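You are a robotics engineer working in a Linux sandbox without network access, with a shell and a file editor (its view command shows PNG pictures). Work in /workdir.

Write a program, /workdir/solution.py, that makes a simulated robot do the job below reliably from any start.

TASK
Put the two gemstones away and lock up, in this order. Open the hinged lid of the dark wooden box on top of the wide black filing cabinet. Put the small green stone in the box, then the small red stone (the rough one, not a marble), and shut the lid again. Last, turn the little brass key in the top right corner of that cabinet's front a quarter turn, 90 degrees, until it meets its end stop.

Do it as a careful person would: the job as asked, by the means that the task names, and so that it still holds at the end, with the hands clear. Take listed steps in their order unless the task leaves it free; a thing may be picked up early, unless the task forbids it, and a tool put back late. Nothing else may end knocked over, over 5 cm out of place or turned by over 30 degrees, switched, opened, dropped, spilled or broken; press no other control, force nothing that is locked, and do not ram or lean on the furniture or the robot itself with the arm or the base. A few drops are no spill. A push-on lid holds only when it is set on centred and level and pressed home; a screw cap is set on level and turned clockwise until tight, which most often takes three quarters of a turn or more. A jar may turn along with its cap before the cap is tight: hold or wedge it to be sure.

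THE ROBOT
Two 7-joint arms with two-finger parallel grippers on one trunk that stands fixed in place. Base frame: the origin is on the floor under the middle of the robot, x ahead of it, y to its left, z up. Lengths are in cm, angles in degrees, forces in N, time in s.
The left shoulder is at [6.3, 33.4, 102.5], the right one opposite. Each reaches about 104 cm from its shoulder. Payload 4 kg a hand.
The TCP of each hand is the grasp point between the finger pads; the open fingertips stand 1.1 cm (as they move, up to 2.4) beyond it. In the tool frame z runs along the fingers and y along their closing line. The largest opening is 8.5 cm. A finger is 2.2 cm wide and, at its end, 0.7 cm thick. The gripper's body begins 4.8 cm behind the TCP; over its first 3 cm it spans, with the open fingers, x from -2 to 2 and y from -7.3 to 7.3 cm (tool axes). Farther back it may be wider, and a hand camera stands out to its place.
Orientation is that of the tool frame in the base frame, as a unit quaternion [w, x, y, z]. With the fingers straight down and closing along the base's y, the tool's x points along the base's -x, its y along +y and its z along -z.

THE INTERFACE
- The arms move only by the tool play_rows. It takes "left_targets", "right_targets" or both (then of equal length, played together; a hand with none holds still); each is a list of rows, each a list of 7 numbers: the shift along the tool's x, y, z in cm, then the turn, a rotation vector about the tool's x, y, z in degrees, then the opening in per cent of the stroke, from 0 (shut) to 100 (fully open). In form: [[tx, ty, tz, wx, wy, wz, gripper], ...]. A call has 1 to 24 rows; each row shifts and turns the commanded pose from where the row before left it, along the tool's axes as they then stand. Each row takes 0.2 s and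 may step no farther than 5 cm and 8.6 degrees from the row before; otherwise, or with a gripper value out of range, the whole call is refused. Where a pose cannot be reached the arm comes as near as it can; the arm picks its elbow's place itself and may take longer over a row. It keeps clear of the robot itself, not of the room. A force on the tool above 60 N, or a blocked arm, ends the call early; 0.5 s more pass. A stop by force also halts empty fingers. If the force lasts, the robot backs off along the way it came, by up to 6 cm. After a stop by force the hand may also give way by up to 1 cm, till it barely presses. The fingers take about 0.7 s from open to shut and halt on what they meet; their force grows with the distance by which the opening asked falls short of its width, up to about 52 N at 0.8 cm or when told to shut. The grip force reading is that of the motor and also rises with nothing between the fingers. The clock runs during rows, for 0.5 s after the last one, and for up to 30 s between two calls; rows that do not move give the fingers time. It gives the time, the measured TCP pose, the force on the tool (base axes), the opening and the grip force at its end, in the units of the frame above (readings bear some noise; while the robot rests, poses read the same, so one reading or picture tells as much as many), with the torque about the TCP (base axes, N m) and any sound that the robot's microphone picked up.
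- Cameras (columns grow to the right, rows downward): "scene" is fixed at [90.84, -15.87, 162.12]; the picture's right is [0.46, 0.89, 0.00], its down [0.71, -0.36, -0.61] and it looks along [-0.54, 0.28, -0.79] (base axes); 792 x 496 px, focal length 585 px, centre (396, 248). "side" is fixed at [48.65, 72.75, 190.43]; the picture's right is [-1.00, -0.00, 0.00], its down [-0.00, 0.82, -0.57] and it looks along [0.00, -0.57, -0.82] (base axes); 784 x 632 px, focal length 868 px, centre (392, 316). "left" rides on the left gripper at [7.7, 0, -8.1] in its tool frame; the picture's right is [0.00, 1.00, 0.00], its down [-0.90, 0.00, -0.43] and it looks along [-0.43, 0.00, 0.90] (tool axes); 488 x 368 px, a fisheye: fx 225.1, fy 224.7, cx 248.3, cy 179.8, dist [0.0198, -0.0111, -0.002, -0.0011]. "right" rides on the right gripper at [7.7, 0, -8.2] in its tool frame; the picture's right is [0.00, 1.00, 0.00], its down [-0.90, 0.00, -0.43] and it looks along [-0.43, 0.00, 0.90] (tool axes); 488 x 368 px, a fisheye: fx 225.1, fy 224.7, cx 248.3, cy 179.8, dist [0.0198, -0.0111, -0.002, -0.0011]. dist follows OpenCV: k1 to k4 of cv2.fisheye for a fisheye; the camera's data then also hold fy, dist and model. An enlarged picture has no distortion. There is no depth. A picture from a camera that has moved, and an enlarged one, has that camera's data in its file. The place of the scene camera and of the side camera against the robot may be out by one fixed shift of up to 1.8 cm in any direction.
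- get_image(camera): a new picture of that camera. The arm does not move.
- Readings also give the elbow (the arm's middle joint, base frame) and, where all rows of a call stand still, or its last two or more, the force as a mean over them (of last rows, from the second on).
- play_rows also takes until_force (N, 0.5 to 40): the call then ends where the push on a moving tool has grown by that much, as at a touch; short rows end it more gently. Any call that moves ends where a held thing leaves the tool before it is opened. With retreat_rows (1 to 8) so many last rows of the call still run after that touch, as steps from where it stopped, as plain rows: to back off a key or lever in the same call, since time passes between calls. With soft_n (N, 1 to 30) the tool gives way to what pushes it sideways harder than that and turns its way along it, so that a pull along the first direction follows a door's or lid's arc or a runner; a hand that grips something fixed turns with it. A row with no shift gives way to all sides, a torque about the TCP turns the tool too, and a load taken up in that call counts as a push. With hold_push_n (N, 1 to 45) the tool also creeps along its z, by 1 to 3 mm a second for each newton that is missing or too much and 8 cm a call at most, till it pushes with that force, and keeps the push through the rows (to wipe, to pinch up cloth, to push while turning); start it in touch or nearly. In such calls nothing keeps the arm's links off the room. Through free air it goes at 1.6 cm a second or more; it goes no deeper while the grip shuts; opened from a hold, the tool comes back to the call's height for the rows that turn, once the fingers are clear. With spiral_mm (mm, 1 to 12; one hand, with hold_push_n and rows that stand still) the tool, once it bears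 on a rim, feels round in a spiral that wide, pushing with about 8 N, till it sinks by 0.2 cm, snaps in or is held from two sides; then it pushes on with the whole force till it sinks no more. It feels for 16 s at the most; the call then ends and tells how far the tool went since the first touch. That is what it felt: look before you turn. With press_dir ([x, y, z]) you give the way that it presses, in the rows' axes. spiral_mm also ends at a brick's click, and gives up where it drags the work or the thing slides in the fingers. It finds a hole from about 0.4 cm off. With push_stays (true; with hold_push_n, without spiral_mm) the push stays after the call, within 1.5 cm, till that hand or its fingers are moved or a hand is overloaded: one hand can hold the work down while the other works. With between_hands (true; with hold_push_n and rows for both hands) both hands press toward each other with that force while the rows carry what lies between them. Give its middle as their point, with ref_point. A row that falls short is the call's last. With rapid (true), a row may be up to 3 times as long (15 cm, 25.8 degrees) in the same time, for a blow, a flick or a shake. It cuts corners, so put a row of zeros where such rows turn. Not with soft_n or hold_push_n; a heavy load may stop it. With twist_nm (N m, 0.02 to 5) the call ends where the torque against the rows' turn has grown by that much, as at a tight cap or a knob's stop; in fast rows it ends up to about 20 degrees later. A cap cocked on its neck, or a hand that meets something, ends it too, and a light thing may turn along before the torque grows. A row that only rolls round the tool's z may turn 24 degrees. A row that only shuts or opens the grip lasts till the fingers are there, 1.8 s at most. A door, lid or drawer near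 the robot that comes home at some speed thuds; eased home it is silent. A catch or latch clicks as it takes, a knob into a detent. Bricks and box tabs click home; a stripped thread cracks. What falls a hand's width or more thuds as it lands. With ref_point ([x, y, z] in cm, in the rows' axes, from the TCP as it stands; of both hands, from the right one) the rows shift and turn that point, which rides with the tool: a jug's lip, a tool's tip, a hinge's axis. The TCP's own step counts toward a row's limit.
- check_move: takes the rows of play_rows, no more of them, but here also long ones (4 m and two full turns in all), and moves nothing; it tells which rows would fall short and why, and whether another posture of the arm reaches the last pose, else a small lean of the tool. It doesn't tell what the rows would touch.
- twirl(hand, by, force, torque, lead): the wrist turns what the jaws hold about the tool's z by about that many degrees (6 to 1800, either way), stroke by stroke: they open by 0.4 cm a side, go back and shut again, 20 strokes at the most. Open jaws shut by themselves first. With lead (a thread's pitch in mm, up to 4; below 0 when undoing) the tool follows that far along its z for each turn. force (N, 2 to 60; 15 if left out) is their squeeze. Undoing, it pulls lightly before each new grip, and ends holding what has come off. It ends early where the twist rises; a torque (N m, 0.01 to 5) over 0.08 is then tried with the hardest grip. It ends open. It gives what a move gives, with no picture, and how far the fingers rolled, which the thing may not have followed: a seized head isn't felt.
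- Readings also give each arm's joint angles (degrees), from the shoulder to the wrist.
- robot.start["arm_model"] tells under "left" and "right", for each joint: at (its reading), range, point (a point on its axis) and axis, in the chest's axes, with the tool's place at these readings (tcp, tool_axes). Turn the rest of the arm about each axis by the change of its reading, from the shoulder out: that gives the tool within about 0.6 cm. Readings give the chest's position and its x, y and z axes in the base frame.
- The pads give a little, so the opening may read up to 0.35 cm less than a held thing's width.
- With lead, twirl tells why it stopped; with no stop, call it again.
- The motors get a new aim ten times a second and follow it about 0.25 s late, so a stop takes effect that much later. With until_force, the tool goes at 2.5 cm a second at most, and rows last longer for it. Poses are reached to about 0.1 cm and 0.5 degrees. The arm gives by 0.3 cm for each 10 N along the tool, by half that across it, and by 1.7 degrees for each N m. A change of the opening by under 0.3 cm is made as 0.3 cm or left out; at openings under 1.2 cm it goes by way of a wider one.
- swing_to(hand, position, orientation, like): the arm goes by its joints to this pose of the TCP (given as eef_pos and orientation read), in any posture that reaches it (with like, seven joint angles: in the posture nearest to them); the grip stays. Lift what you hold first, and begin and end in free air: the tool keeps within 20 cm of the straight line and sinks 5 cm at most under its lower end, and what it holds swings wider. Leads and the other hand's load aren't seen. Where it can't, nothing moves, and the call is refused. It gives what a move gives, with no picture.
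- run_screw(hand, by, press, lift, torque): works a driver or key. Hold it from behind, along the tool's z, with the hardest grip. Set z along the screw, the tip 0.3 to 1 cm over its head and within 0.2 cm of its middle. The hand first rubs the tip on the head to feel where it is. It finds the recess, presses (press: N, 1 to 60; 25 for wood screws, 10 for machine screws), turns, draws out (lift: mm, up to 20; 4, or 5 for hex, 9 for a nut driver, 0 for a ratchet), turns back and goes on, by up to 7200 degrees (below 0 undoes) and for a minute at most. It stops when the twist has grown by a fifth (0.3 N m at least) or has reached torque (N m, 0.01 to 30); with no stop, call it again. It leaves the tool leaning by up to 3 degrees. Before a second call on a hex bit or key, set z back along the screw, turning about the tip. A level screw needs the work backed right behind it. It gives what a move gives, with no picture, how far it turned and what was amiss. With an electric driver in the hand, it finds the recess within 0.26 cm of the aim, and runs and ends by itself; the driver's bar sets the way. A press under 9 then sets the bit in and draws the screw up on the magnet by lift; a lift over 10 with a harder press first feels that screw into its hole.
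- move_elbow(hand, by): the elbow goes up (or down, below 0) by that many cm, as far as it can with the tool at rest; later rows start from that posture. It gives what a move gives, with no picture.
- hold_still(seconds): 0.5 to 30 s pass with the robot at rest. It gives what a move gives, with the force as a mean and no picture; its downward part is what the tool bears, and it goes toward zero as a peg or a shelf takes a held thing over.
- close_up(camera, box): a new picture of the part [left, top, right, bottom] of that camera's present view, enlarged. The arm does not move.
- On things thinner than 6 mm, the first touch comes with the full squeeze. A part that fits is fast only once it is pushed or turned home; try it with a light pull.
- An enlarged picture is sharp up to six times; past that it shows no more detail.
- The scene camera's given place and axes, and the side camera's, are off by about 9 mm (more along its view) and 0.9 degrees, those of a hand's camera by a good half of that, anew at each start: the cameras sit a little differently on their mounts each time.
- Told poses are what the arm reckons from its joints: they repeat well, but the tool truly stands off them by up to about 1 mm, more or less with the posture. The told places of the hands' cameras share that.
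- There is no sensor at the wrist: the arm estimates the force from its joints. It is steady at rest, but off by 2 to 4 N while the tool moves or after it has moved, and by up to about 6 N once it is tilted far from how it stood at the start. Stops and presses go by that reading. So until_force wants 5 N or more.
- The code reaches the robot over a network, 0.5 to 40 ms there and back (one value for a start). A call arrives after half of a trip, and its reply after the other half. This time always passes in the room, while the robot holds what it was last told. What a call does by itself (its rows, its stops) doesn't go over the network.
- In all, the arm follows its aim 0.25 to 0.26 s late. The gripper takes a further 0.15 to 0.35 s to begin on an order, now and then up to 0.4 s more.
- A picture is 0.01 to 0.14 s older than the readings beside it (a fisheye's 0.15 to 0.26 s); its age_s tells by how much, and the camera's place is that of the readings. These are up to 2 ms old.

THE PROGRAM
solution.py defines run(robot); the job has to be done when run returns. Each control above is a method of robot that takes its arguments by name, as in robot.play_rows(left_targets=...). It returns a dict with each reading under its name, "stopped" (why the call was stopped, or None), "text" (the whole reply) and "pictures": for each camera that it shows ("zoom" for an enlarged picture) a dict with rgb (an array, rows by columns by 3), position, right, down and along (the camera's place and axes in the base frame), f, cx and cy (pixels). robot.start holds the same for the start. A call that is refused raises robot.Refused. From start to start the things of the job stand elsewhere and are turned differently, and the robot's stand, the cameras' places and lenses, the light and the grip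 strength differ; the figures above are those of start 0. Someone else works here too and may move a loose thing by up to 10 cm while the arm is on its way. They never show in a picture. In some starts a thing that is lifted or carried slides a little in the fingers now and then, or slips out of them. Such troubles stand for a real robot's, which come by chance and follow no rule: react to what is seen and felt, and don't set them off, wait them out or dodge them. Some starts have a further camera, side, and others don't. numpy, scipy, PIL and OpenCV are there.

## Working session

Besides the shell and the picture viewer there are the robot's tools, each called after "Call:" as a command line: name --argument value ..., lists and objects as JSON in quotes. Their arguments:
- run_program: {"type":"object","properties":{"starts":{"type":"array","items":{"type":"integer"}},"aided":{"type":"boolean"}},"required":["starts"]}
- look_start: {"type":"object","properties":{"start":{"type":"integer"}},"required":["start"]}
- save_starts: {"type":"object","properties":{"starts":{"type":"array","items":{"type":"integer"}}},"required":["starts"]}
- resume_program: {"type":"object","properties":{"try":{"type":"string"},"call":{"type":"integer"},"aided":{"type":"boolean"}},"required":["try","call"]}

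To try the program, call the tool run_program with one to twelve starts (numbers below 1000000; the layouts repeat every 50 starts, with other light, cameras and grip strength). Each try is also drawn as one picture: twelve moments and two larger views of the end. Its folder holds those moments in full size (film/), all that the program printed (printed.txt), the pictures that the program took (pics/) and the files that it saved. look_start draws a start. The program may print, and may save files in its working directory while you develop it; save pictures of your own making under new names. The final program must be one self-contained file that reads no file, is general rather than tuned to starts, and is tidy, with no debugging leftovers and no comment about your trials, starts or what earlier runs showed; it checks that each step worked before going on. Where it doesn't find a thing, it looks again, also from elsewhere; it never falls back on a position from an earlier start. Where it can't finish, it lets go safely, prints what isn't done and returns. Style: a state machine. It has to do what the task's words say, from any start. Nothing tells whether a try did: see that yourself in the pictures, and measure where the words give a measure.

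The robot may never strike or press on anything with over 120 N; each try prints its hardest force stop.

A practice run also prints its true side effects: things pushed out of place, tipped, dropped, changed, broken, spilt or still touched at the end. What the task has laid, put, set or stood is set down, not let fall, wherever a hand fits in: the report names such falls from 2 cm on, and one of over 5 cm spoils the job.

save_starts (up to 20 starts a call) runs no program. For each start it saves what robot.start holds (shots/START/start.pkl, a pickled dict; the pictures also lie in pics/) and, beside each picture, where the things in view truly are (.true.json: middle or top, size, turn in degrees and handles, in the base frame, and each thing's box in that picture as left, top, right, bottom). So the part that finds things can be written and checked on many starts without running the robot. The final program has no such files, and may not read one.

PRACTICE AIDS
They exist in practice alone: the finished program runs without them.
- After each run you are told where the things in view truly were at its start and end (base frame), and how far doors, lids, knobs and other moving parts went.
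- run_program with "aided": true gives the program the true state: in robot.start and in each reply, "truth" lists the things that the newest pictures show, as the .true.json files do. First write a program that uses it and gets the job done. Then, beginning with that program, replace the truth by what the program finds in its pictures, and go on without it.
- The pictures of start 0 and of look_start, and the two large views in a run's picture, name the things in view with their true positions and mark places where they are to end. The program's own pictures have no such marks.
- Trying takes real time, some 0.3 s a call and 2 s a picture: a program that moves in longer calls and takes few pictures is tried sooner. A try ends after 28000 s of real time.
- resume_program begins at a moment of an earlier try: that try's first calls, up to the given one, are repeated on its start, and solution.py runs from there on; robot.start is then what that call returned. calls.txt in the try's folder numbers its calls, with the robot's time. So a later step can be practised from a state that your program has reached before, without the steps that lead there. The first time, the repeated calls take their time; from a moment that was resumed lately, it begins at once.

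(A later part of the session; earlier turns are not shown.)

```bash
cd /workdir; sed -n 278,419p src/10_geometry.py; sed -n 1,150p src/20_planning.py
```

```text
        zones = [((0, 0, -100), (CABINET_DEPTH, 120, 0)), ((CABINET_DEPTH - TRAY_DEPTH, -100, -100), (120, 120, 100)),
                 ((2, CABINET_WIDTH + 1.5, 0), (120, 120, 100)), ((28, -120, -100), (120, -45, 100))]
        zones += [] if self.box else [((-3, -3, 0), (120, 120, 27))]
        return [block_between(self.cabinet, *zone) for zone in zones] + [Column(apply(self.cabinet, [27.5, 54.5, 27]), 40, 15)]

    def solids(self, but=(), lid=True, furniture=True):
        found = list(itertools.chain(*self.clutter.values())) + (self.furniture() if furniture else [])
        if self.box:
            found += [self.box.body(Walls)] + ([self.box.lid(), self.box.tab()] if lid else [])
        return found + [s.solid() for s in self.stones if s.middle is not None and s.name not in but]

    def screens(self):
        """What may stand in a camera's way."""
        return self.clutter.get("goblet", []) + (self.box.walls() + [self.box.lid()] if self.box else [])


def link_angle(gap):
    return np.arcsin((gap / 2 - 0.57) / 5.75)


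def fingertip(gap):
    """How far the fingertips stand beyond the TCP at this opening."""
    return 5.75 * np.cos(link_angle(gap)) - 3.3


@functools.lru_cache(maxsize=None)
def hand_balls(gap, fingers=True):
    """The hand as balls in the tool's frame: (centres, radii)."""
    y, tip, swing = gap / 2, fingertip(gap), 0.7 - link_angle(gap)
    knuckle = (3.06 + 3.15 * np.cos(swing) + 0.37 * np.sin(swing), 3.15 * np.sin(swing) - 0.37 * np.cos(swing) - 8.35)
    outer, inner, root = np.array([(y + 2.8, tip - 5.15), (y + 0.85, tip - 4.55), (1.32, -7.9)])
    fork = 0.62 * inner + 0.38 * root
    mirrored = [(0.15, inner, outer, 0.6), (0.75, outer, knuckle, 0.62), (0.0, knuckle, (3.06, -8.35), 0.8),
                (0.75, inner, fork, 0.62), (1.25, fork, root, 0.65),
                (0.0, (1.2, -6.2), (3.0, -8.7), 1.25), (1.9, (1.9, -11.4), (1.9, -11.4), 1.2)]
    if fingers:
        mirrored += [(0.8, (y + 0.33, tip - 0.33), (y + 0.33, tip - PAD_LENGTH), 0.36),
                     (0.0, (y + 0.7, tip - 1.3), (y + 0.7, tip - PAD_LENGTH), 0.7)]
    rods = [((i * x, j * a[0], a[1]), (i * x, j * b[0], b[1]), r)
            for x, a, b, r in mirrored for i in ((1, -1) if x else (1,)) for j in (1, -1)]
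    rods += [((-4.85, side, -8.9), (-4.85, side, -11.4), 0.8) for side in (0.8, -0.8)]
    rods += [((8.0, 0, -9.9), (8.0, 0, -9.9), 1.9), ((4.0, 0, -12.1), (6.5, 0, -10.8), 0.8),
             ((6.2, -3, -15.2), (6.2, 3, -15.2), 1.9), ((0, 0, -13.8), (0, 0, -18), 4.0),
             ((0, 0, -22), (0, 0, -26), 4.6)]
    centres, radii = [], []
    for a, b, r in rods:
        count = 1 + int(np.ceil(np.linalg.norm(np.subtract(a, b)) / max(1.3 * r, 0.9)))
        centres.extend(np.linspace(a, b, count))
        radii.extend([r] * count)
    return np.array(centres), np.array(radii)


def hand_clearance(poses, balls, solids):
    return clearance(apply(poses, balls[0]), balls[1], solids)


def pads(gap):
    """The two finger pads as blocks in the tool's frame."""
    half = np.array([PAD_HALF_WIDTH, PAD_THICKNESS / 2, PAD_LENGTH / 2])
    return [Block(shift([0, side * (gap / 2 + half[1]), fingertip(gap) - half[2]]), half) for side in (1, -1)]


class Chain:
    """The kinematics of one arm, for many postures at once."""

    def __init__(self, start, side):
        model = start["arm_model"][side]
        chest = shift(start["chest position"])
        chest[:3, :3] = np.transpose(start["chest axes"])
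        self.zero, self.limits = np.array(model["at"]), np.array(model["range"])
        self.points = apply(chest, np.array(model["point"]))
        self.axes = unit(np.array(model["axis"]) @ chest[:3, :3].T)
        self.crosses = np.array([np.cross(axis, np.eye(3)).T for axis in self.axes])
        self.tool = read_pose(start, side)
        self.shoulder = self.points[1]
        self.trunk = [block_between(chest, (-9, -48, -36), (16, 48, -28)), Column(apply(chest, [-6, 0, -30.]), 100, 6)]

    def forward(self, joints):
        """The tool's poses, and each joint's place and axis."""
        angles = np.radians(joints - self.zero)[..., None, None]
        steps = np.eye(3) + np.sin(angles) * self.crosses + (1 - np.cos(angles)) * (self.crosses @ self.crosses)
        pose = shift(np.zeros(joints.shape[:-1] + (3,)))
        places, axes = [], []
        for j, point in enumerate(self.points):
            places.append(apply(pose, point))
            axes.append(pose[..., :3, :3] @ self.axes[j])
            pose[..., :3, :3] = pose[..., :3, :3] @ steps[..., j, :, :]
            pose[..., :3, 3] = places[-1] - pose[..., :3, :3] @ point
        return pose @ self.tool, np.stack(places, -2), np.stack(axes, -2)

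    def inverse(self, poses, joints, rounds, pull=0.0):
        """Postures near the given ones that reach the poses, and what they miss by.

        With pull, the arm's spare freedom is used to centre its joints and raise its elbow.
        """
        for count in range(rounds + 1):
            tool, places, axes = self.forward(joints)
            twist = Rotation.from_matrix(poses[:, :3, :3] @ np.swapaxes(tool[:, :3, :3], 1, 2)).as_rotvec()
            error = np.concatenate([place_of(poses) - place_of(tool), 25 * twist], 1)
            if count == rounds:
                return joints, np.linalg.norm(error, axis=1)
            rates = np.concatenate([np.cross(axes, place_of(tool)[:, None] - places), 25 * axes], 2)
            wish = np.zeros_like(joints)
            if pull and count < rounds - 5:
                centred = (joints - self.limits.mean(1)) / (np.ptp(self.limits, axis=1) / 2)
                wish = -pull * centred ** 5
                wish[:, :3] += pull / 100 * np.cross(axes[:, :3], places[:, 3:4] - places[:, :3])[..., 2]
            error = error - np.einsum("nj,njk->nk", wish, rates)
            amounts = np.linalg.solve(np.swapaxes(rates, 1, 2) @ rates + 0.3 * np.eye(6), error[..., None])
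            step = np.degrees(wish + (rates @ amounts)[..., 0])
            step *= np.minimum(1, 25 / (np.abs(step).max(1, keepdims=True) + 1e-9))
            joints = np.clip(joints + step, self.limits[:, 0] + 2, self.limits[:, 1] - 2)

    def track(self, paths, joints):
        """The postures along each path, from postures at the paths' beginnings, and the worst miss."""
        postures, worst = [], np.zeros(len(paths))
        for k in range(paths.shape[1]):
            joints, miss = self.inverse(paths[:, k], joints, 5)
            postures.append(joints)
            worst = np.maximum(worst, miss)
        return np.stack(postures, 1), worst

    def margin(self, joints):
        return np.minimum(joints - self.limits[:, 0], self.limits[:, 1] - joints).min(-1)

    def stretch(self, poses):
        """How far the wrist would be beyond its reach."""
        return np.linalg.norm(apply(poses, -WRIST_BACK * Z) - self.shoulder, axis=-1) - WRIST_REACH

    def link_balls(self, joints):
        """The wrist, the forearm and the outer half of the upper arm as balls."""
        places = self.forward(joints)[1]
        forearm = np.linspace(places[..., 5, :], places[..., 3, :], 8, axis=-2)
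        upper = np.linspace(places[..., 3, :], places[..., 2, :], 5, axis=-2)[..., 1:, :]
        return np.concatenate([forearm, upper], -2), np.array([6.0] + [4.8] * 5 + [5.5, 7.0, 5.5, 5, 5, 5])


def read_pose(reply, side):
    pose = shift(reply[side + "_eef_pos"])
    pose[:3, :3] = Rotation.from_quat(np.roll(reply[side + "_orientation"], -1)).as_matrix()
    return pose


# ---------------------------------------------------------------- planning

@dataclass
class Plan:
    poses: np.ndarray       # the path, from the stand-off on
    joints: np.ndarray      # the posture at its beginning
    cost: float
    gap: float = 0.0        # the opening on the way in
    detail: object = None


def shortage(value, wanted):
    """0 where a value is as large as wanted, and 1 where there is nothing of it."""
    return np.maximum(1 - value / wanted, 0)


def cheapest(plans):
    return min((plan for plan in plans if plan), key=lambda plan: plan.cost, default=None)


def pick_path(arm, paths, costs, solids, tries=240):
    """Of many tool paths, the cheapest that the arm can follow in one posture; its index is the detail."""
    chain = arm.chain
    costs = np.where(chain.stretch(paths).max(1) < 0, costs + arm.whim(len(costs)), np.inf)
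    order = [i for i in np.argsort(costs)[:tries] if np.isfinite(costs[i])]
    best = None
    for begin in range(0, len(order), 30):
        if best and best.cost < costs[order[begin]] + 0.5:
            break
        seeds = arm.seeds()
        index = np.repeat(order[begin:begin + 30], len(seeds))
        joints, miss = chain.inverse(paths[index, 0], np.tile(seeds, (len(index) // len(seeds), 1)), 24, pull=0.5)
        index, joints = index[miss < 0.1], joints[miss < 0.1]
        if not len(index):
            continue
        postures, miss = chain.track(paths[index], joints)
        margin = chain.margin(postures).min(1)
        jump = np.abs(np.diff(postures, axis=1)).max((1, 2), initial=0)
        bend = np.abs(postures[..., 5]).min(1)
        room = clearance(*chain.link_balls(postures), solids + chain.trunk).min(1)
        total = (costs[index] + 3 * shortage(margin, 25) ** 2 + 2 * shortage(bend, 25) + 4 * shortage(room, 4) ** 2
                 + (postures[:, 0, 5] < 0) + np.abs(joints - arm.joints).sum(1) / 350)
        total[(miss > 0.1) | (margin < 8) | (jump > 40) | (room < 0.7)] = np.inf
        i = total.argmin()
        if np.isfinite(total[i]) and (not best or total[i] < best.cost):
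            best = Plan(paths[index[i]], joints[i], total[i], detail=index[i])
    return best


def stand_off(pose, distances, way=None):
    """Poses that lead up to a pose: along the tool, or along a given way."""
    way = -pose[..., :3, 2] if way is None else way
    return shift(np.asarray(distances, float)[:, None] * way[..., None, :]) @ pose[..., None, :, :]


@dataclass
class Pinch:
    """A hold on the tab by its two ends, on which the hand pivots while the lid swings.

    The pitch is the hand's angle about the hinge, from the lid's normal towards the tab; the lean
    tips the hand along the hinge; bite is how far the pads reach past the pivot, across and along them.
    """
    roll: float
    lean: float
    pitches: tuple
    pivot: tuple
    bite: tuple
    outward = 0.0

    def gap(self):
        return 2 * TAB_HALF[1] * np.cos(np.radians(self.lean)) + 0.6 * abs(np.sin(np.radians(self.lean)))

    def openings(self):
        """On the way to the tab, and while it is held."""
        return self.gap() + 1.2, self.gap() - 0.2

    def in_lid(self, part):
        """The tool's pose in the lid's frame at this part of the swing."""
        pitch = self.pitches[0] + part * (self.pitches[1] - self.pitches[0])
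        depth = fingertip(self.gap()) - self.bite[1] - TAB_HALF[1] * abs(np.sin(np.radians(self.lean)))
        across = (PAD_HALF_WIDTH - self.bite[0]) * np.cos(np.radians(self.roll))
        return (shift(self.pivot) @ spin(Y, pitch) @ spin(X, self.lean) @ hand_down(self.roll, 0)
                @ shift([across, 0, -depth]))


@dataclass
class Fork:
    """The tab lies loosely between the pads, one above it and one below; yaw is about the lid's normal."""
    roll: float
    yaw: float
    outward = 1.0

    def gap(self):
        return 1.3

    def openings(self):
        return 1.7, self.gap()

    def in_lid(self, part):
        side = np.sign(self.yaw)
        corner = [2 * LID_HALF[0] + 0.22, 0.9 * side * np.cos(np.radians(2 * self.yaw)), TAB_MIDDLE[2]]
        return (shift(corner + 0 * part[:, None]) @ spin(Z, self.yaw) @ along(Y, -side * PAD_HALF_WIDTH)
                @ spin(Y, -90.0) @ spin(Z, self.roll) @ along(Z, -fingertip(self.gap())))


def swing_path(hold, box, target, count):
    """By two stand-offs to the tab, round the hinge to the target angle, and off the tab again."""
    parts = np.linspace(0, 1, count)
    lids = box.lid_frame(box.angle + parts * (target - box.angle))
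    swing = lids @ hold.in_lid(parts)
    ways = unit(hold.outward * lids[:, :3, 0] - swing[:, :3, 2])
    near, away = stand_off(swing[0], [3.5], ways[0]), stand_off(swing[-1], [4.5], ways[-1])
    return np.concatenate([stand_off(near[0], [7], unit(ways[0] + Z)), near, swing, away])


def eased_swing(hold, box, target):
    """The swing in fine steps that slow down at its end. While the lid stands up, a pinch bears down
    on the hinge a little, so that the loose box is not lifted."""
    parts = np.sin(np.linspace(0.0, 1.0, 25)[1:] * np.pi / 2) * 0.6 + np.linspace(0.0, 1.0, 25)[1:] * 0.4
    angles = box.angle + parts * (target - box.angle)
    bearing = (1 - hold.outward) * 0.1 * np.clip((angles - 30) / 40, 0, 1)
    return box.lid_frame(angles) @ along(X, -bearing) @ hold.in_lid(parts)


@functools.lru_cache(maxsize=None)
def firmest_pinches(lean):
    """For each pair of pitches, the pinch with the deepest bite that keeps the pads off the lid between them."""
    pitches = np.array([-42, -38, -34, -29, -22, -12, 0, 12, 24, 40, 56, 72, 88, 102, 114, 124, 133, 141, 148.0])
    pivots = ((14.76, 0.0, 0.41), (14.87, 0.0, 0.51), (14.87, 0.0, 0.31))
    holds = list(itertools.product(pivots, itertools.product(*[(0.14, 0.22, 0.3, 0.4, 0.55, 0.8)] * 2)))
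    x, y, z = grid(np.linspace(-1, 1, 15), (-1, 1), np.linspace(-1, 1, 25))
    rim = np.stack([x, y, z], -1)[(abs(x) == 1) | (z == 1)]
    lid, free, firmness = Block(shift(LID_MIDDLE), LID_HALF), [], []
    for pivot, bite in holds:
        pinch = Pinch(0.0, lean, (0, 1), pivot, bite)
        points = np.concatenate([apply(pad.frame, rim * pad.half) for pad in pads(pinch.gap())])
        poses, links = pinch.in_lid(pitches), hand_balls(round(pinch.openings()[0], 1), fingers=False)
        free.append(np.minimum(lid.distance(apply(poses, points)).min(1), hand_clearance(poses, links, [lid])) > 0.1)
        firmness.append(min(bite) + 0.1 * max(bite) + TAB_MIDDLE[0] + TAB_HALF[0] - pivot[0])
    blocked = np.cumsum(np.pad(~np.array(free), ((0, 0), (1, 0))), 1)
    found = []
    for i, j in itertools.product(range(len(pitches)), repeat=2):
        scores = np.where(blocked[:, max(i, j) + 1] == blocked[:, min(i, j)], firmness, 0)
        if scores.max() > 0:
            found.append((scores.max(), Pinch(0.0, lean, (pitches[i], pitches[j]), *holds[scores.argmax()])))
    return found


def tab_holds(swing):
```

```bash
cd /workdir; cat src/30_views.py src/50_arm.py
```

```text
# ---------------------------------------------------------------- pictures

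class View:
    """A picture with its camera; mount is the correction of the camera's pose, in its own axes."""

    def __init__(self, picture, mount=np.eye(4), tool=None, gap=STROKE, cast=None):
        self.told = shift(picture["position"])
        self.told[:3, :3] = np.transpose([picture["right"], picture["down"], picture["along"]])
        self.pose, self.tool, self.gap = self.told @ mount, tool, gap
        self.focal = np.array([picture["f"], picture.get("fy", picture["f"])])
        self.centre = np.array([picture["cx"], picture["cy"]]) - 0.5
        self.lens = picture["dist"] if picture.get("model") == "fisheye" else None
        self.rgb = picture["rgb"].astype(np.float32)
        self.cast = self.own_cast() if cast is None else cast

    @property
    def eye(self):
        return place_of(self.pose)

    def project(self, points, pose=None):
        pose = self.pose if pose is None else pose
        local = (points - place_of(pose)) @ pose[:3, :3]
        flat, depth = local[..., :2], local[..., 2:]
        if self.lens is None:
            return self.centre + self.focal * flat / np.maximum(depth, 0.01)
        radius = np.linalg.norm(flat, axis=-1, keepdims=True) + 1e-9
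        angle = np.arctan2(radius, depth)
        return self.centre + self.focal * flat / radius * angle * np.polyval([*self.lens[::-1], 1], angle ** 2)

    def at(self, image, points):
        return sample(image, self.project(points))

    def scale(self, points):
        """Pixels to the cm at these points."""
        return self.focal[0] / np.linalg.norm(points - self.eye, axis=-1)

    def open(self):
        """1 where the picture shows the room, 0 on the hand itself and outside the lens's circle."""
        mask = np.ones(self.rgb.shape[:2], np.float32)
        if self.lens is not None:
            rows, columns = np.indices(mask.shape)
            mask[np.hypot(columns - self.centre[0], rows - self.centre[1]) > self.focal[0]] = 0
        if self.tool is not None:
            centres, radii = hand_balls(round(self.gap, 1))
            ahead = (centres[:, 2] > -9.6) & (np.abs(centres[:, 0]) < 3)
            centres, radii = apply(self.tool, centres[ahead]), radii[ahead]
            for pixel, radius in zip(self.project(centres), self.scale(centres) * (1.15 * radii + 0.2)):
                cv2.circle(mask, tuple(int(c) for c in pixel.clip(-9999, 9999)), int(radius), 0, -1)
        return mask

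    def own_cast(self):
        """The colour cast, as logarithms, taking the dark parts of the picture to be grey."""
        shown = blur(self.rgb, 1.0)[self.open > 0]
        dark = shown[shown.sum(1) <= np.percentile(shown.sum(1), 35)] + 4
        return np.median(np.log(dark / dark.mean(1, keepdims=True)), 0)

    def tones(self):
        """Brightness, redness and yellowness, on a logarithmic scale."""
        rgb = blur(self.rgb, 0.6 if self.lens is not None else 0.9)
        red, green, blue = np.moveaxis(np.log(rgb + 4) - self.cast, -1, 0)
        return np.dstack([0.5 * np.log(rgb.mean(-1) + 8), red - green, 0.6 * (green - blue)]).astype(np.float32)

    def soft_tones(self):
        return blur(self.tones, 1.3 if self.lens is not None else 3.0)

    def sees(self, points, blocks=()):
        seen = self.at(self.open, points) > 0.99
        for block in blocks:
            seen &= ~block.hides(points, self.eye)
        return seen


def sample(image, pixels):
    """The image at these pixels, interpolated; 0 outside of it."""
    flat = pixels.reshape(-1, 2).astype(np.float32)
    rows = np.pad(flat, ((0, -len(flat) % 1024), (0, 0))).reshape(-1, 1024, 2)
    values = cv2.remap(image, rows, None, cv2.INTER_LINEAR).reshape((-1,) + image.shape[2:])
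    return values[:len(flat)].reshape(pixels.shape[:-1] + image.shape[2:])


def blur(image, pixels):
    return cv2.GaussianBlur(image, (0, 0), pixels)


def plane(frame, xs, ys, z=0.0):
    """A raster of points in a frame's xy plane; rows go along x."""
    x, y = np.meshgrid(xs, ys, indexing="ij")
    return apply(frame, np.stack([x, y, np.full(x.shape, z)], -1).reshape(-1, 3)).reshape(x.shape + (3,))


def cross_cuts(pixels, offsets):
    """For edges given by their two ends' pixels: the unit normals, and rows of pixels across them."""
    first, last = pixels[..., 0, :], pixels[..., 1, :]
    normal = unit((last - first)[..., ::-1] * [1, -1] + 1e-9)
    spots = np.linspace(first, last, 7, axis=-2)
    return normal, spots[..., None, :, :] + np.asarray(offsets)[:, None, None] * normal[..., None, None, :]


def edge_steps(image, pixels, width):
    """By how much the image changes across each edge."""
    sides = sample(image, cross_cuts(pixels, (-width, width))[1]).mean(-2)
    return np.linalg.norm(sides[..., 1, :] - sides[..., 0, :], axis=-1)


def snap_edges(image, pixels, reach):
    """For each edge, the strongest step in the image within reach: its normal, its line's level, its strength."""
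    offsets = np.arange(-np.ceil(2 * reach) - 4, np.ceil(2 * reach) + 5) / 2
    normal, cuts = cross_cuts(pixels, offsets)
    profiles = sample(image, cuts).mean(-2)
    steps = np.linalg.norm(profiles[:, 4:] - profiles[:, :-4], axis=-1)
    peaks = (steps[:, 1:-1] >= steps[:, :-2]) & (steps[:, 1:-1] >= steps[:, 2:])
    best = (peaks * steps[:, 1:-1] * np.exp(-0.5 * (offsets[3:-3] / reach) ** 2)).argmax(1)
    rows = np.arange(len(best))
    before, peak, after = (steps[rows, best + k] for k in range(3))
    offset = offsets[3:-3][best] + np.clip(0.25 * (after - before) / (2 * peak - before - after + 1e-9), -0.3, 0.3)
    return normal, (normal * pixels.mean(1)).sum(-1) + offset, peak * peaks[rows, best]


def fit_edges(outlines, guess, spread, reaches, begin=None, contrast=0.12):
    """Fits a model's edges to those in the pictures; returns its values and the share of edges that agree.

    outlines(values) lists, for each picture, its image and a function from values to the edges' end pixels.
    """
    guess = np.array(guess, float)
    values = guess if begin is None else begin
    for reach in reaches:
        marks = [(pixels, *snap_edges(image, pixels(values), reach)) for image, pixels in outlines(values)
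                 if len(pixels(values))]
        if not marks:
            return values, 0.0
        weights = np.tanh(np.concatenate([mark[3] for mark in marks]) / contrast) ** 2

        def misses(trial):
            return np.concatenate([(normal * pixels(trial).mean(1)).sum(-1) - level for pixels, normal, level, _ in marks])

        def residuals(trial):
            miss = misses(trial)
            return np.concatenate([weights * miss / 0.6 / np.hypot(1, miss / (0.35 * reach + 0.2)) ** 0.85,
                                   (trial - guess) / spread])

        values = least_squares(residuals, values, x_scale=spread, max_nfev=25).x
    return values, float(np.mean(weights * (np.abs(misses(values)) < 1.0)))


def pieces(ends, count):
    """Cuts edges, given by their ends, into shorter ones."""
    ends = np.asarray(ends, float)
    cuts = np.linspace(ends[:, 0], ends[:, 1], count + 1, axis=1)
    return np.stack([cuts[:, :-1], cuts[:, 1:]], 2).reshape(-1, 2, 3)


def mount_pose(values):
    values = np.asarray(values)
    return shift(values[..., :3]) @ spin(values[..., 3:], np.ones(values.shape[:-1]))


def pad_outline(gap):
    """The edges of the finger pads that the hand's camera sees against the room."""
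    y, tip, edges = gap / 2, fingertip(gap), []
    for side in (1, -1):
        inner, outer = side * y, side * (y + PAD_THICKNESS)
        edges += [[(1.03, inner + 0.12 * side, tip - 0.2), (1.03, outer - 0.12 * side, tip - 0.2)]]
        if gap > 4:
            edges += list(pieces([[(-0.6, inner, tip), (0.6, inner, tip)]], 2))
            edges += list(pieces([[(-1.1, inner, tip - 0.6), (-1.1, inner, tip - 3.2)]], 3))
        else:
            edges += [[(1.1, outer - 0.07 * side, tip - 0.45), (1.1, outer - 0.07 * side, tip - 0.9)]]
    return np.array(edges)


def calibrate(shut, spread):
    """How a hand's camera truly sits, from pictures at one pose with the fingers shut and spread."""
    change = np.abs(np.log(blur(shut.rgb, 0.7) + 25) - np.log(blur(spread.rgb, 0.7) + 25))
    edges = apply(shut.tool, np.concatenate([pad_outline(shut.gap), pad_outline(spread.gap)]))
    local = apply(np.linalg.inv(shut.told), edges.reshape(-1, 3))
    play = np.array([0.35, 0.35, 0.35, 0.35, 0.35, 0.35])

    def pixels(values):
        moved = apply(np.linalg.inv(mount_pose(values)), local)
        return shut.project(moved, np.eye(4)).reshape(moved.shape[:-2] + (-1, 2, 2))

    coarse = blur(np.minimum(change, 0.5), 2.5)

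    def rate(values):
        return -edge_steps(coarse, pixels(values), 4.0).mean(-1)

    across, down, depth = grid(np.arange(-1.2, 1.21, 0.06), np.arange(-1.2, 1.21, 0.06), np.arange(-0.9, 0.91, 0.3))
    trials = np.pad(np.stack([across, down, depth], -1), ((0, 0), (0, 3)))
    rough = refine(rate, trials[rate(trials).argmin()], [0.04, 0.04, 0.15, 0, 0, 0.6], rounds=5, count=120)[0][0]
    image = blur(np.abs(shut.rgb - spread.rgb), 0.7) / 120
    found, agreeing = fit_edges(lambda _: [(image, pixels)], np.zeros(6), play, (5, 2.5, 1.5), begin=rough)
    return mount_pose(found) if agreeing > 0.45 else None

# ---------------------------------------------------------------- the arms

class Arm:
    """One arm with its gripper and its camera."""
    SEEDS = np.array([[15, 30, swivel, 70, 0, bend, roll] for swivel, bend, roll in
                      [(0, 55, -120), (0, 55, 0), (0, 55, 120), (0, -45, -120), (0, -45, 0), (0, -45, 120),
                       (45, 55, -60), (-45, 55, 60)]], float)

    def __init__(self, robot, side):
        self.robot, self.side, self.chain = robot, side, Chain(robot.start, side)
        self.read(robot.start)
        self.asked, self.mount, self.sight = STROKE, np.eye(4), None
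        self.load = self.held = None                # the stone in the fingers, and its frame in the tool's
        self.doubt, self.rng = 0.0, np.random.default_rng(4)
        rest = shift([34, np.sign(self.chain.shoulder[1]) * 33, 112]) @ hand_down(0.0, 37)
        self.ready = self.chain.inverse(rest[None], np.array([[20, -20, 0, 120, 0, 45, -30.0]]), 50, pull=0.5)[0][0]

    def at_rest(self):
        """The room that this arm takes up while it waits."""
        hand = apply(self.chain.forward(self.ready)[0], hand_balls(STROKE)[0])
        return [Cloud(self.chain.link_balls(self.ready)[0], 7.0), Cloud(hand, 4.0)]

    def balls(self):
        """The hand, with what it holds, as balls in the tool's frame."""
        centres, radii = hand_balls(round(max(self.gap, self.asked), 1))
        if self.load:
            return np.vstack([centres, place_of(self.held)]), np.append(radii, self.load.length / 2)
        return centres, radii

    def seeds(self):
        return np.vstack([self.SEEDS, self.joints])

    def whim(self, count):
        """Noise on the costs of plans, so that a step that failed is tried in another way."""
        return self.doubt * self.rng.random(count)

    def read(self, reply):
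        self.pose, self.joints = read_pose(reply, self.side), np.array(reply[self.side + "_joint angles"])
        self.gap, self.squeeze = reply[self.side + "_finger_gap"], reply[self.side + "_gripper_force"]
        return reply.get("stopped")

    def rows(self, poses, step, turn):
        rows, pose = [], self.pose
        for goal in poses:
            twist, way = turn_between(pose, goal), place_of(goal) - place_of(pose)
            count = int(np.ceil(max(np.linalg.norm(way) / step, np.linalg.norm(twist) / turn, 0.1)))
            for _ in range(count):
                rows.append([*map(float, [*way / count @ pose[:3, :3], *twist / count]), 100 * self.asked / STROKE])
                pose = shift(way / count) @ pose @ spin(twist / count, 1.0)
        return rows

    def move(self, poses, step=3.0, turn=6.0, **stops):
        """Takes the tool straight through the poses; tells why it was stopped, if it was."""
        rows = self.rows(poses, step, turn)
        for begin in range(0, len(rows), 24):
            stopped = self.read(self.robot.play_rows(**{self.side + "_targets": rows[begin:begin + 24]}, **stops))
            if stopped:
                return stopped
        return None

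    def reach(self, poses, **options):
        """As move, where nothing should be in the way."""
        stopped = self.move(poses, **options)
        if stopped or np.linalg.norm(place_of(self.pose) - place_of(poses[-1])) > 0.8:
            raise Trouble(f"the {self.side} hand did not get there ({stopped})")

    def check(self, poses):
        rows = self.rows(poses, 400, 360)
        if "every row is in reach" not in self.robot.check_move(**{self.side + "_targets": rows})["text"]:
            raise Trouble(f"the {self.side} arm cannot follow the path")

    def grip(self, gap):
        gap = float(np.clip(gap, 0, STROKE))
        if abs(gap - self.asked) > 0.05:
            self.asked = gap
            self.read(self.robot.play_rows(**{self.side + "_targets": [[0] * 6 + [100 * gap / STROKE]]}))

    def swing(self, joints, splits=2):
        """Goes by the joints to a posture nearby."""
        pose, begin = self.chain.forward(joints)[0], self.joints
        try:
            reply = self.robot.swing_to(hand=self.side, position=place_of(pose).tolist(), like=joints.tolist(),
                                        orientation=np.roll(Rotation.from_matrix(pose[:3, :3]).as_quat(), 1).tolist())
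        except self.robot.Refused:
            if not splits:
                return self.reach([pose])
            self.swing((begin + joints) / 2, splits - 1)
            return self.swing(joints, splits - 1)
        if self.read(reply):
            raise Trouble(f"the {self.side} arm was stopped on its way ({reply['stopped']})")

    def travel(self, joints, scene):
        """Goes round everything in the scene to a posture."""
        for via in plan_transit(self, scene, joints):
            hops = int(np.ceil(np.max(np.abs(via - self.joints) / [40, 40, 40, 40, 60, 60, 190]) - 0.01))
            for posture in np.linspace(self.joints, via, hops + 1)[1:]:
                self.swing(posture)

    def settle(self):
        self.read(self.robot.hold_still(seconds=0.5))

    def picture(self, box=None):
        """A view through the hand's camera; with box, that part of it enlarged."""
        if box is None:
            picture = self.robot.get_image(camera=self.side)["pictures"][self.side]
        else:
            picture = self.robot.close_up(camera=self.side, box=box)["pictures"]["zoom"]
        return View(picture, self.mount, self.pose, self.gap, self.sight.cast if self.sight else None)

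    def look(self):
        self.settle()
        return self.picture()

    def look_at(self, point, radius):
        self.settle()
        return self.picture_of(point, radius)

    def picture_of(self, point, radius):
        """An enlarged view of the room round a point."""
        point = apply(self.sight.tool @ np.linalg.inv(self.pose), point)
        size = np.array(self.sight.rgb.shape[1::-1])
        half = np.clip(radius * self.sight.scale(point), 35, 125)
        middle = np.clip(self.sight.project(point), half + 25, size - half - 25)
        return self.picture([int(edge) for edge in (*middle - half, *middle + half)])

    def calibrate(self):
        """Finds how the camera truly sits on the hand, from where it sees the fingers."""
        views = []
        for gap in (0, STROKE):
            self.grip(gap)
            self.settle()
            views.append(self.picture([138, 150, 358, 340]))
        mount = calibrate(*views)
        if mount is None:
            raise Trouble(f"the {self.side} camera does not see the fingers clearly")
        self.mount = mount
        self.sight = self.picture()
```

```bash
cd /workdir; cat src/40_finding.py
```

```text
# ---------------------------------------------------------------- finding the things

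BRIGHT, RED, YELLOW = range(3)


def standing(values, height=CABINET_HEIGHT):
    """Upright frames from rows of x, y and heading."""
    values = np.asarray(values, float)
    return shift(values[..., :3] * [1, 1, 0] + height * Z) @ spin(Z, values[..., 2])


def heading_of(frame):
    return np.degrees(np.arctan2(frame[1, 0], frame[0, 0]))


def ramp(values, low, high):
    return np.clip((values - low) / (high - low), 0, 1)


def disc(diameter):
    return cv2.getStructuringElement(cv2.MORPH_ELLIPSE, (int(diameter) | 1,) * 2)


def peaks(scores, count, apart):
    """The highest local maxima of a map, as (row, column)."""
    scores = scores.astype(np.float32)
    found = np.argwhere((scores >= cv2.dilate(scores, np.ones((apart, apart)))) & (scores > 0))
    return [tuple(spot) for spot in found[np.argsort(-scores[tuple(found.T)])[:count]]]


def carry(frames, edges):
    """Edges, given by their ends, carried by one frame or by many."""
    return apply(frames, edges.reshape(-1, 3)).reshape(frames.shape[:-2] + edges.shape)


def in_sight(view, edges, blocks=()):
    return view.sees(np.linspace(edges[:, 0], edges[:, 1], 3), blocks).all(0)


def over_top(cabinet, height, step, rim=0.0):
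    """A raster over the free part of the cabinet's top."""
    return plane(cabinet, np.arange(-rim, CABINET_DEPTH - TRAY_DEPTH + 1, step),
                 np.arange(-rim, CABINET_WIDTH + 0.5, step), height)


def find_cabinet(views):
    """The top's front right corner, from the dark cabinet's outline against the floor and the wall."""
    low, far, wide = -CABINET_HEIGHT, CABINET_DEPTH - TRAY_DEPTH, CABINET_WIDTH
    edges = pieces([[(0, 0, 0), (0, wide, 0)], [(0, 0, 0), (far, 0, 0)], [(0, 0, 0), (0, 0, low)],
                    [(0, 0, low), (0, wide, low)], [(0, 0, low), (far, 0, low)]], 8)
    middles, outward = edges.mean(1), np.repeat([Z - X, Z - Y, -X - Y, -2 * (X + Z), -2 * (Y + Z)], 8, axis=0)
    x, y = grid(np.arange(35, 80, 0.7), np.arange(-45, 10, 0.7))
    corners, score = np.stack([x, y, np.full(len(x), CABINET_HEIGHT)], -1)[:, None], 0
    for view in views:
        inner, outer = (view.at(view.soft_tones[..., BRIGHT], corners + middles + k * outward) for k in (-1.2, 1.2))
        seen = view.sees(corners + middles + outward) & view.sees(corners + middles - outward)
        score = score + (np.tanh((outer - inner) / 0.3) * seen).sum(-1)

    def outlines(values):
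        body = block_between(standing(values), (0, 0, low), (CABINET_DEPTH, wide, 0)).grown(-0.2)
        shown = [(view, edges[in_sight(view, carry(standing(values), edges), [body])]) for view in views]
        return [(view.tones, lambda trial, view=view, some=some: view.project(carry(standing(trial), some)))
                for view, some in shown]

    best = score.argmax()
    values, agreeing = fit_edges(outlines, [x[best], y[best], 0], [1.5, 1.5, 1.5], (5, 3, 2), contrast=0.2)
    return standing(values) if agreeing > 0.15 else None


def box_from(values):
    return Box(standing(values), values[..., 3])


def box_values(box):
    return np.array([*box.frame[:2, 3], heading_of(box.frame), box.angle])


def box_evidence(views, values):
    """How much the pictures look like a box with each of these places, headings and lid angles."""
    boxes = box_from(values)
    lids = boxes.lid_frame() @ shift(LID_MIDDLE)
    square = np.array([[-1, -1, 1], [1, -1, 1], [1, 1, 1], [-1, 1, 1], [-1, -1, 1.0]])
    square = pieces(np.stack([square[:-1], square[1:]], 1), 2)
    edges = np.concatenate([carry(lids, square * LID_HALF), carry(lids, square[:6] * LID_HALF * [1, 1, -1]),
                            carry(boxes.frame, square[:6] * [BOX_HALF, BOX_HALF, BOX_HEIGHT])], 1)
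    wood = apply(lids, plane(np.eye(4), *[np.linspace(-5.5, 5.5, 4)] * 2).reshape(-1, 3))
    tabs = apply(boxes.lid_frame(), TAB_MIDDLE + 0.15 * X)
    total = 0
    for view in views:
        steps = edge_steps(view.soft_tones, view.project(edges), 2.5 if view.lens is not None else 7)
        total = (total + 2 * (np.tanh(steps / 0.15) * view.sees(edges.mean(-2))).mean(-1)
                 + (np.tanh((view.at(view.soft_tones[..., RED], wood) - 0.03) / 0.08) * view.sees(wood)).mean(-1)
                 + 0.7 * ramp(view.at(view.soft_tones[..., YELLOW], tabs), 0.04, 0.2) * view.sees(tabs))
    return total / len(views)


def shown_edges(view, box):
    """The edges of the body, the lid and the tab that a view shows, each in its block's frame."""
    solid = [block.grown(-0.04 - 0.6 * max(block.rounding)) for block in box.blocks()]
    parts = [pieces(block.edges(view.eye, outline_only=count == 1), count) for block, count in zip(box.blocks(), (4, 7, 1))]
    if box.angle > 20:
        inner = pieces([[(BOX_HALF - BOX_WALL, y, BOX_HEIGHT / 2) for y in (-5.4, 5.4)]], 4)
        parts[0] = np.concatenate([parts[0], *carry(spin(Z, np.arange(0, 360, 90.0)), inner)])
    return [edges[in_sight(view, carry(block.frame, edges), solid)] for block, edges in zip(box.blocks(), parts)]


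def edge_pixels(view, parts, values, slip=(0, 0, 0)):
    """Where the edges lie in a view whose camera stands off its told place by slip."""
    edges = [carry(block.frame, edges) for block, edges in zip(box_from(values).blocks(), parts)]
    return view.project(np.concatenate(edges, -3), view.pose @ shift(slip))


def shows_tab(view, box):
    return view.sees(apply(box.tab().frame, np.outer([-1, 0, 1], Y)), [box.body(), box.lid()]).all()


def tab_contrast(view, box, values):
    """By how much a tab placed by the values is yellower than what lies round it, if the view shows the box's tab."""
    inner = np.outer([-1, 0, 1], Y)
    outer = pieces(box.tab().grown(0.35).edges(view.eye, outline_only=True), 2).mean(1)
    frames, yellow = box_from(values).tab().frame, view.tones[..., YELLOW]
    contrast = view.at(yellow, apply(frames, inner)).mean(-1) - view.at(yellow, apply(frames, outer)).mean(-1)
    return contrast * shows_tab(view, box)


def colour_score(views, box):
    """How well the colours suit a box: a brass tab on a lid of even, reddish wood."""
    lid, wood = box.lid(), []
    for view in views:
        points = plane(lid.frame, *[np.linspace(-6.3, 6.3, 7)] * 2, 0.8 * np.sign(lid.local(view.eye)[2]))
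        tones = view.at(view.soft_tones, points)[view.sees(points, [box.body().grown(-0.3)])]
        if len(tones) > 7:
            even = np.linalg.norm(tones - np.median(tones, 0), axis=1) < 0.2
            wood.append(np.mean(even * ramp(tones[:, RED] - tones[:, YELLOW], 0, 0.05)))
    brass = [ramp(tab_contrast(view, box, box_values(box)), 0.03, 0.2) for view in views if shows_tab(view, box)]
    return 0.15 * max(brass, default=0.5) + 0.2 * np.mean(wood or 0.5)


def fit_box(views, box, play):
    """Refines a box by the edges of its body, lid and tab; also gives a score, about 1 for a good fit.

    Each camera may stand a little off its told place, the more so the farther it is from the tab.
    """
    def pixels(k, parts, values):
        return edge_pixels(views[k], parts, values[:4], values[4 + 3 * k:7 + 3 * k])

    def outlines(values):
        shown = [shown_edges(view, box_from(values)) for view in views]
        return [(views[k].tones, functools.partial(pixels, k, [body, lid, np.tile(tab, (3, 1, 1))]))
                for k, (body, lid, tab) in enumerate(shown)]

    tab = place_of(box.tab().frame)
    slips = [0.002 * np.linalg.norm(view.eye - tab) * (X + Y) + 0.1 * Z for view in views]
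    reaches = np.geomspace(max(3, play * max(view.scale(tab) for view in views)), 1.5, 3)
    values, agreeing = fit_edges(outlines, np.pad(box_values(box), (0, 3 * len(views))),
                                 np.concatenate([[0.5, 0.5, 2.0, 3.0 if box.angle else 1e-3], *slips]), reaches)
    found = Box(standing(values), values[3] if box.angle else 0.0)
    possible = not box.angle or LID_STAYS[0] < found.angle < LID_STAYS[1]
    return found, possible * (agreeing + colour_score(views, found))


def fit_rough_box(views, guess):
    """As fit_box, from values that may be out by a few cm, and by quarter turns if the lid is shut."""
    def rate(values):
        return -box_evidence(views, values)

    values = refine(rate, guess, [1, 1, 5, 8 * (guess[3] > 0)], rounds=5, count=60)[0][0]
    turns = values + np.outer([0] if guess[3] else [0, 90, 180, 270], [0, 0, 1, 0])
    return fit_box(views, box_from(turns[rate(turns).argmin()]), 0.5)


def nearby_boxes(views, box, play=1.5):
    """Places near a box's that suit the views: first its tab is placed, then the box is swung about the tab."""
    shown = [shown_edges(view, box) for view in views]

    def rate(values, parts):
        total = 0
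        for view, edges in zip(views, shown):
            total = total + np.tanh(tab_contrast(view, box, values) / 0.15)
            edges = [some if wanted else some[:0] for some, wanted in zip(edges, parts)]
            if sum(map(len, edges)):
                width = max(1.5, 0.15 * view.scale(place_of(box.tab().frame)))
                total = total + 2 * np.tanh(edge_steps(view.tones, edge_pixels(view, edges, values), width) / 0.15).mean(-1)
        return total

    steps = np.linspace(-play, play, 25)
    moved = box_values(box) + np.stack(grid(steps, steps, [0], [0]), -1)
    scores = rate(moved, (False, True, True)) - 0.15 * len(views) * np.linalg.norm(moved - box_values(box), axis=1) / play
    for row, column in peaks(scores.reshape(25, 25) + 9, 3, 3):
        values = moved[25 * row + column]
        swung = values + np.stack(grid([0], [0], np.arange(-6, 6.1, 1), np.arange(-9, 9.1, 1) if box.angle else [0]), -1)
        swung[:, :2] += (place_of(box_from(values).tab().frame) - place_of(box_from(swung).tab().frame))[:, :2]
        yield box_from(swung[rate(swung, (True, True, True)).argmax()])


def best_fit(fits):
    return max(fits, key=lambda fit: fit[1])


def track_box(views, box, earlier=(), angles=()):
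    """The box, if it stands about as given, or with its lid near one of the angles.

    Unless it has been moved since, earlier views of it count too.
    """
    found, score = best_fit([fit_box(views, guess, 0.2) for guess in [box, *nearby_boxes(views, box)]]
                            + [fit_rough_box(views, [*box_values(box)[:3], angle]) for angle in angles])
    if earlier:
        unmoved = best_fit(fit_box([*views, *earlier], guess, 0.2) for guess in (box, found))[0]
        if fit_box(views, unmoved, 0.1)[1] > score - 0.12:
            found = unmoved
    return found if score > 0.66 else None


def likely_boxes(views, scene, angle):
    """A few places and headings at which the lid would cover a patch of dark wood."""
    spots = over_top(scene.cabinet, 0, 1.5, rim=-3.0).reshape(-1, 3)
    spots = spots[clearance(spots[:, None] + Z, BOX_HALF - 1, scene.clutter.get("goblet", [])) > 0]
    index, headings = grid(np.arange(len(spots)), np.arange(0, 360 if angle else 90, 12.0))
    trials = np.column_stack([spots[index, :2], headings, np.full(len(index), angle)])
    across, sideways = grid(*[(-9, -5.5, 0, 5.5, 9)] * 2)
    beyond = np.maximum(abs(across), abs(sideways)) > 7
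    points = apply(box_from(trials).lid_frame() @ shift(LID_MIDDLE), np.stack([across, sideways, 0 * across], -1))
    wood = sum(ramp(view.at(view.soft_tones @ np.float32([0, 1, -1]) * view.open, points), 0, 0.08) for view in views)
    scores = wood[:, ~beyond].mean(1) - 0.6 * wood[:, beyond].mean(1)
    for _ in range(8):
        best = trials[scores.argmax()]
        scores[(np.abs((trials - best + 180) % 360 - 180) < [5, 5, 40, 1]).all(1)] = -9
        yield best


def find_box(views, scene, angles):
    """The box anywhere on the top, with its lid near one of these angles."""
    guesses = [guess for angle in angles for guess in likely_boxes(views, scene, angle)]
    guesses += [[*box_values(scene.box)[:3], angle] for angle in angles if scene.box]
    box, score = best_fit(fit_rough_box(views, guess) for guess in guesses)
    return box if score > 0.8 else None


def find_goblet(views, scene):
    """The goblet, by the circle of its rim."""
    _, height, radius = GOBLET_PROFILE[-1]
    circle = apply(spin(Z, np.arange(0, 361, 15.0)), radius * X)
    edges = np.stack([circle[:-1], circle[1:]], 1)
    middles, score = over_top(scene.cabinet, height, 0.7).reshape(-1, 3), 0
    for view in views:
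        inner, outer = (view.at(view.soft_tones, middles[:, None] + k * circle) for k in (0.88, 1.17))
        score = score + (np.tanh((inner - outer).sum(-1) / 0.15) * view.sees(middles[:, None] + circle)).mean(-1)
    if score.max() < 0.8:
        return []

    def outlines(values):
        shown = [(view, edges[in_sight(view, edges + values)]) for view in views]
        return [(view.tones, lambda trial, view=view, some=some: view.project(some + trial)) for view, some in shown]

    foot = fit_edges(outlines, middles[score.argmax()], [0.6, 0.6, 0.01], (4, 2, 1.5))[0] - height * Z
    return [Column(foot + low * Z, high - low, radius + 0.1) for low, high, radius in GOBLET_PROFILE]


def find_dish(views, scene):
    """The yellow dish that holds the marbles."""
    points = over_top(scene.cabinet, DISH_HEIGHT - 0.5, 0.3)
    yellow = np.mean([ramp(view.at(view.tones[..., YELLOW] - 0.4 * np.abs(view.tones[..., RED]), points), 0.05, 0.15)
                      * view.sees(points) for view in views], 0)
    score = cv2.filter2D(yellow, -1, disc(23) / 400.0)
    spots = peaks(score - 0.22, 1, 9)
    return [Column(points[spot] - Z * (DISH_HEIGHT - 0.5), DISH_HEIGHT, DISH_RADIUS) for spot in spots]


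def spot_stone(views, stone, points, hidden, step):
    """The place in a raster that most looks like the stone in any one view, if there is one."""
    shares = [ramp(view.at(view.tones[..., RED], points), *stone.tint) * ~hidden(view) for view in views]
    scores = np.sort([blur(share.astype(np.float32), 0.9 / step) for share in shares], 0)
    spots = peaks((scores[-1] > 0.35) * scores[-3:].sum(0), 1, 3)
    return points[spots[0]] if spots else None


def find_stone(views, scene, stone):
    """The middle of a stone that lies on the cabinet's top, outside the dish and the box."""
    points = over_top(scene.cabinet, 1.3, 0.25)
    in_dish = clearance(points[..., None, :], 0.2, scene.clutter.get("dish", [])) < 0
    blocks = [scene.box.body().grown(0.3), scene.box.lid().grown(0.3)]
    found = spot_stone(views, stone, points, lambda view: in_dish | ~view.sees(points, blocks), 0.25)
    return None if found is None else found + Z * (STONE_HEIGHT / 2 - 1.3)


def find_stowed(views, box, stone):
    """The middle of a stone that lies in the open box."""
    inner = np.arange(-6.2, 6.21, 0.2)
    points, screens = plane(box.frame, inner, inner, BOX_FLOOR + 1.3), box.walls() + [box.lid()]
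    found = spot_stone(views, stone, points, lambda view: ~view.sees(points, screens), 0.2)
    return None if found is None else found + Z * (STONE_HEIGHT / 2 - 1.3)


def stone_outline(view, scene, stone):
    """The outline of a stone that lies about where it was last seen: its colour and the pale rock round that."""
    step = 0.06
    points = plane(shift(stone.middle), *[np.arange(-6, 6, step)] * 2, -0.2)
    tones, seen = view.at(view.tones, points), view.sees(points, [scene.box.body(), scene.box.lid()])
    seen &= clearance(points[..., None, :], -0.5, scene.clutter.get("dish", [])) > 0
    coloured = blur((ramp(tones[..., RED], *stone.tint) * seen).astype(np.float32), 2.0) > 0.35
    count, labels, sizes, middles = cv2.connectedComponentsWithStats(coloured.astype(np.uint8))
    patch = 1 + sizes[1:, cv2.CC_STAT_AREA].argmax() if count > 1 else None
    if not patch or not 0.2 < sizes[patch, cv2.CC_STAT_AREA] * step ** 2 / (stone.length * stone.width) < 1.6:
        return None
    rows, columns = np.indices(seen.shape)
    radius = np.hypot(columns - middles[patch, 0], rows - middles[patch, 1]) * step
    beside = cv2.morphologyEx(np.where(seen, tones[..., BRIGHT], 9), cv2.MORPH_OPEN, disc(3.0 / step))
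    pale = (tones[..., BRIGHT] - beside > 0.13) & (radius < 0.65 * stone.length) & seen & stone.on_rock
    mask = cv2.morphologyEx((pale | (labels == patch)).astype(np.uint8), cv2.MORPH_OPEN, disc(0.4 / step))
    outlines = cv2.findContours(mask, cv2.RETR_EXTERNAL, cv2.CHAIN_APPROX_NONE)[0]
    hull = cv2.convexHull(max(outlines, key=cv2.contourArea))[:, 0]
    return points[hull[:, 1], hull[:, 0]] + 0.2 * Z


def measure_stone(view, scene, stone):
    """A stone's middle and the heading of its long side from close by, or None."""
    outline = stone_outline(view, scene, stone)
    if outline is None:
        return None
    headings = np.arange(0, 180, 2.0)
    frames = spin(Z, headings)
    local = outline @ frames[:, :3, :3]
    best = np.ptp(local[..., 1], axis=1).argmin()
    return apply(frames[best], (local[best].min(0) + local[best].max(0)) / 2), headings[best]


def fit_key(views, key, play):
    """Refines the key by the edges of its bow; also gives the share of them that agree."""
    def key_from(values):
        return Key(standing([*values[:2], heading_of(key.frame)], values[2]), values[3])

    def pixels(view, edges, values):
        return view.project(carry(key_from(values).bow().frame, edges))

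    def outlines(values):
        bow, found = key_from(values).bow(), []
        for view, image in zip(views, images):
            edges = pieces([ends for ends in bow.edges(view.eye) if np.ptp(ends[:, 1]) < 0.01], 3)
            found.append((image, functools.partial(pixels, view, edges[in_sight(view, carry(bow.frame, edges))])))
        return found

    images = [view.tones * np.float32([0.6, 0.5, 1.5]) for view in views]
    reaches = np.geomspace(max(3, play * max(view.scale(place_of(key.frame)) for view in views)), 1.5, 4)
    values, agreeing = fit_edges(outlines, [*place_of(key.frame), key.angle], [0.4, 0.4, 0.4, 10], reaches)
    return key_from(values), agreeing


def track_key(views, key):
    """The key, from several guesses at its angle."""
    fits = [fit_key(views, replace(key, angle=key.angle + turn), play) for turn in (-8, 0, 8) for play in (0.12, 0.3)]
    return best_fit(fits)[0]


def find_key(views, cabinet):
    """The brass that stands out of the top right corner of the cabinet's front."""
    x, y, z = grid([-BOW_OUT], np.arange(0.5, 12, 0.25), np.arange(-8, -0.5, 0.25))
    points = apply(cabinet, np.stack([x, y, z], -1))
    seen = np.array([view.sees(points) for view in views])
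    brass = np.array([ramp(view.at(view.soft_tones[..., YELLOW], points), 0.06, 0.3) for view in views])
    scores = (brass * seen).sum(0) / np.maximum(seen.sum(0), 2)
    if scores.max() < 0.25:
        return None
    middle = points[scores > 0.8 * scores.max()].mean(0)
    frame = standing([*middle[:2], heading_of(cabinet)], middle[2])
    key, agreeing = best_fit(fit_key(views, Key(frame, angle), 0.5) for angle in range(0, 91, 18))
    return track_key(views, key) if agreeing > 0.25 else None
```

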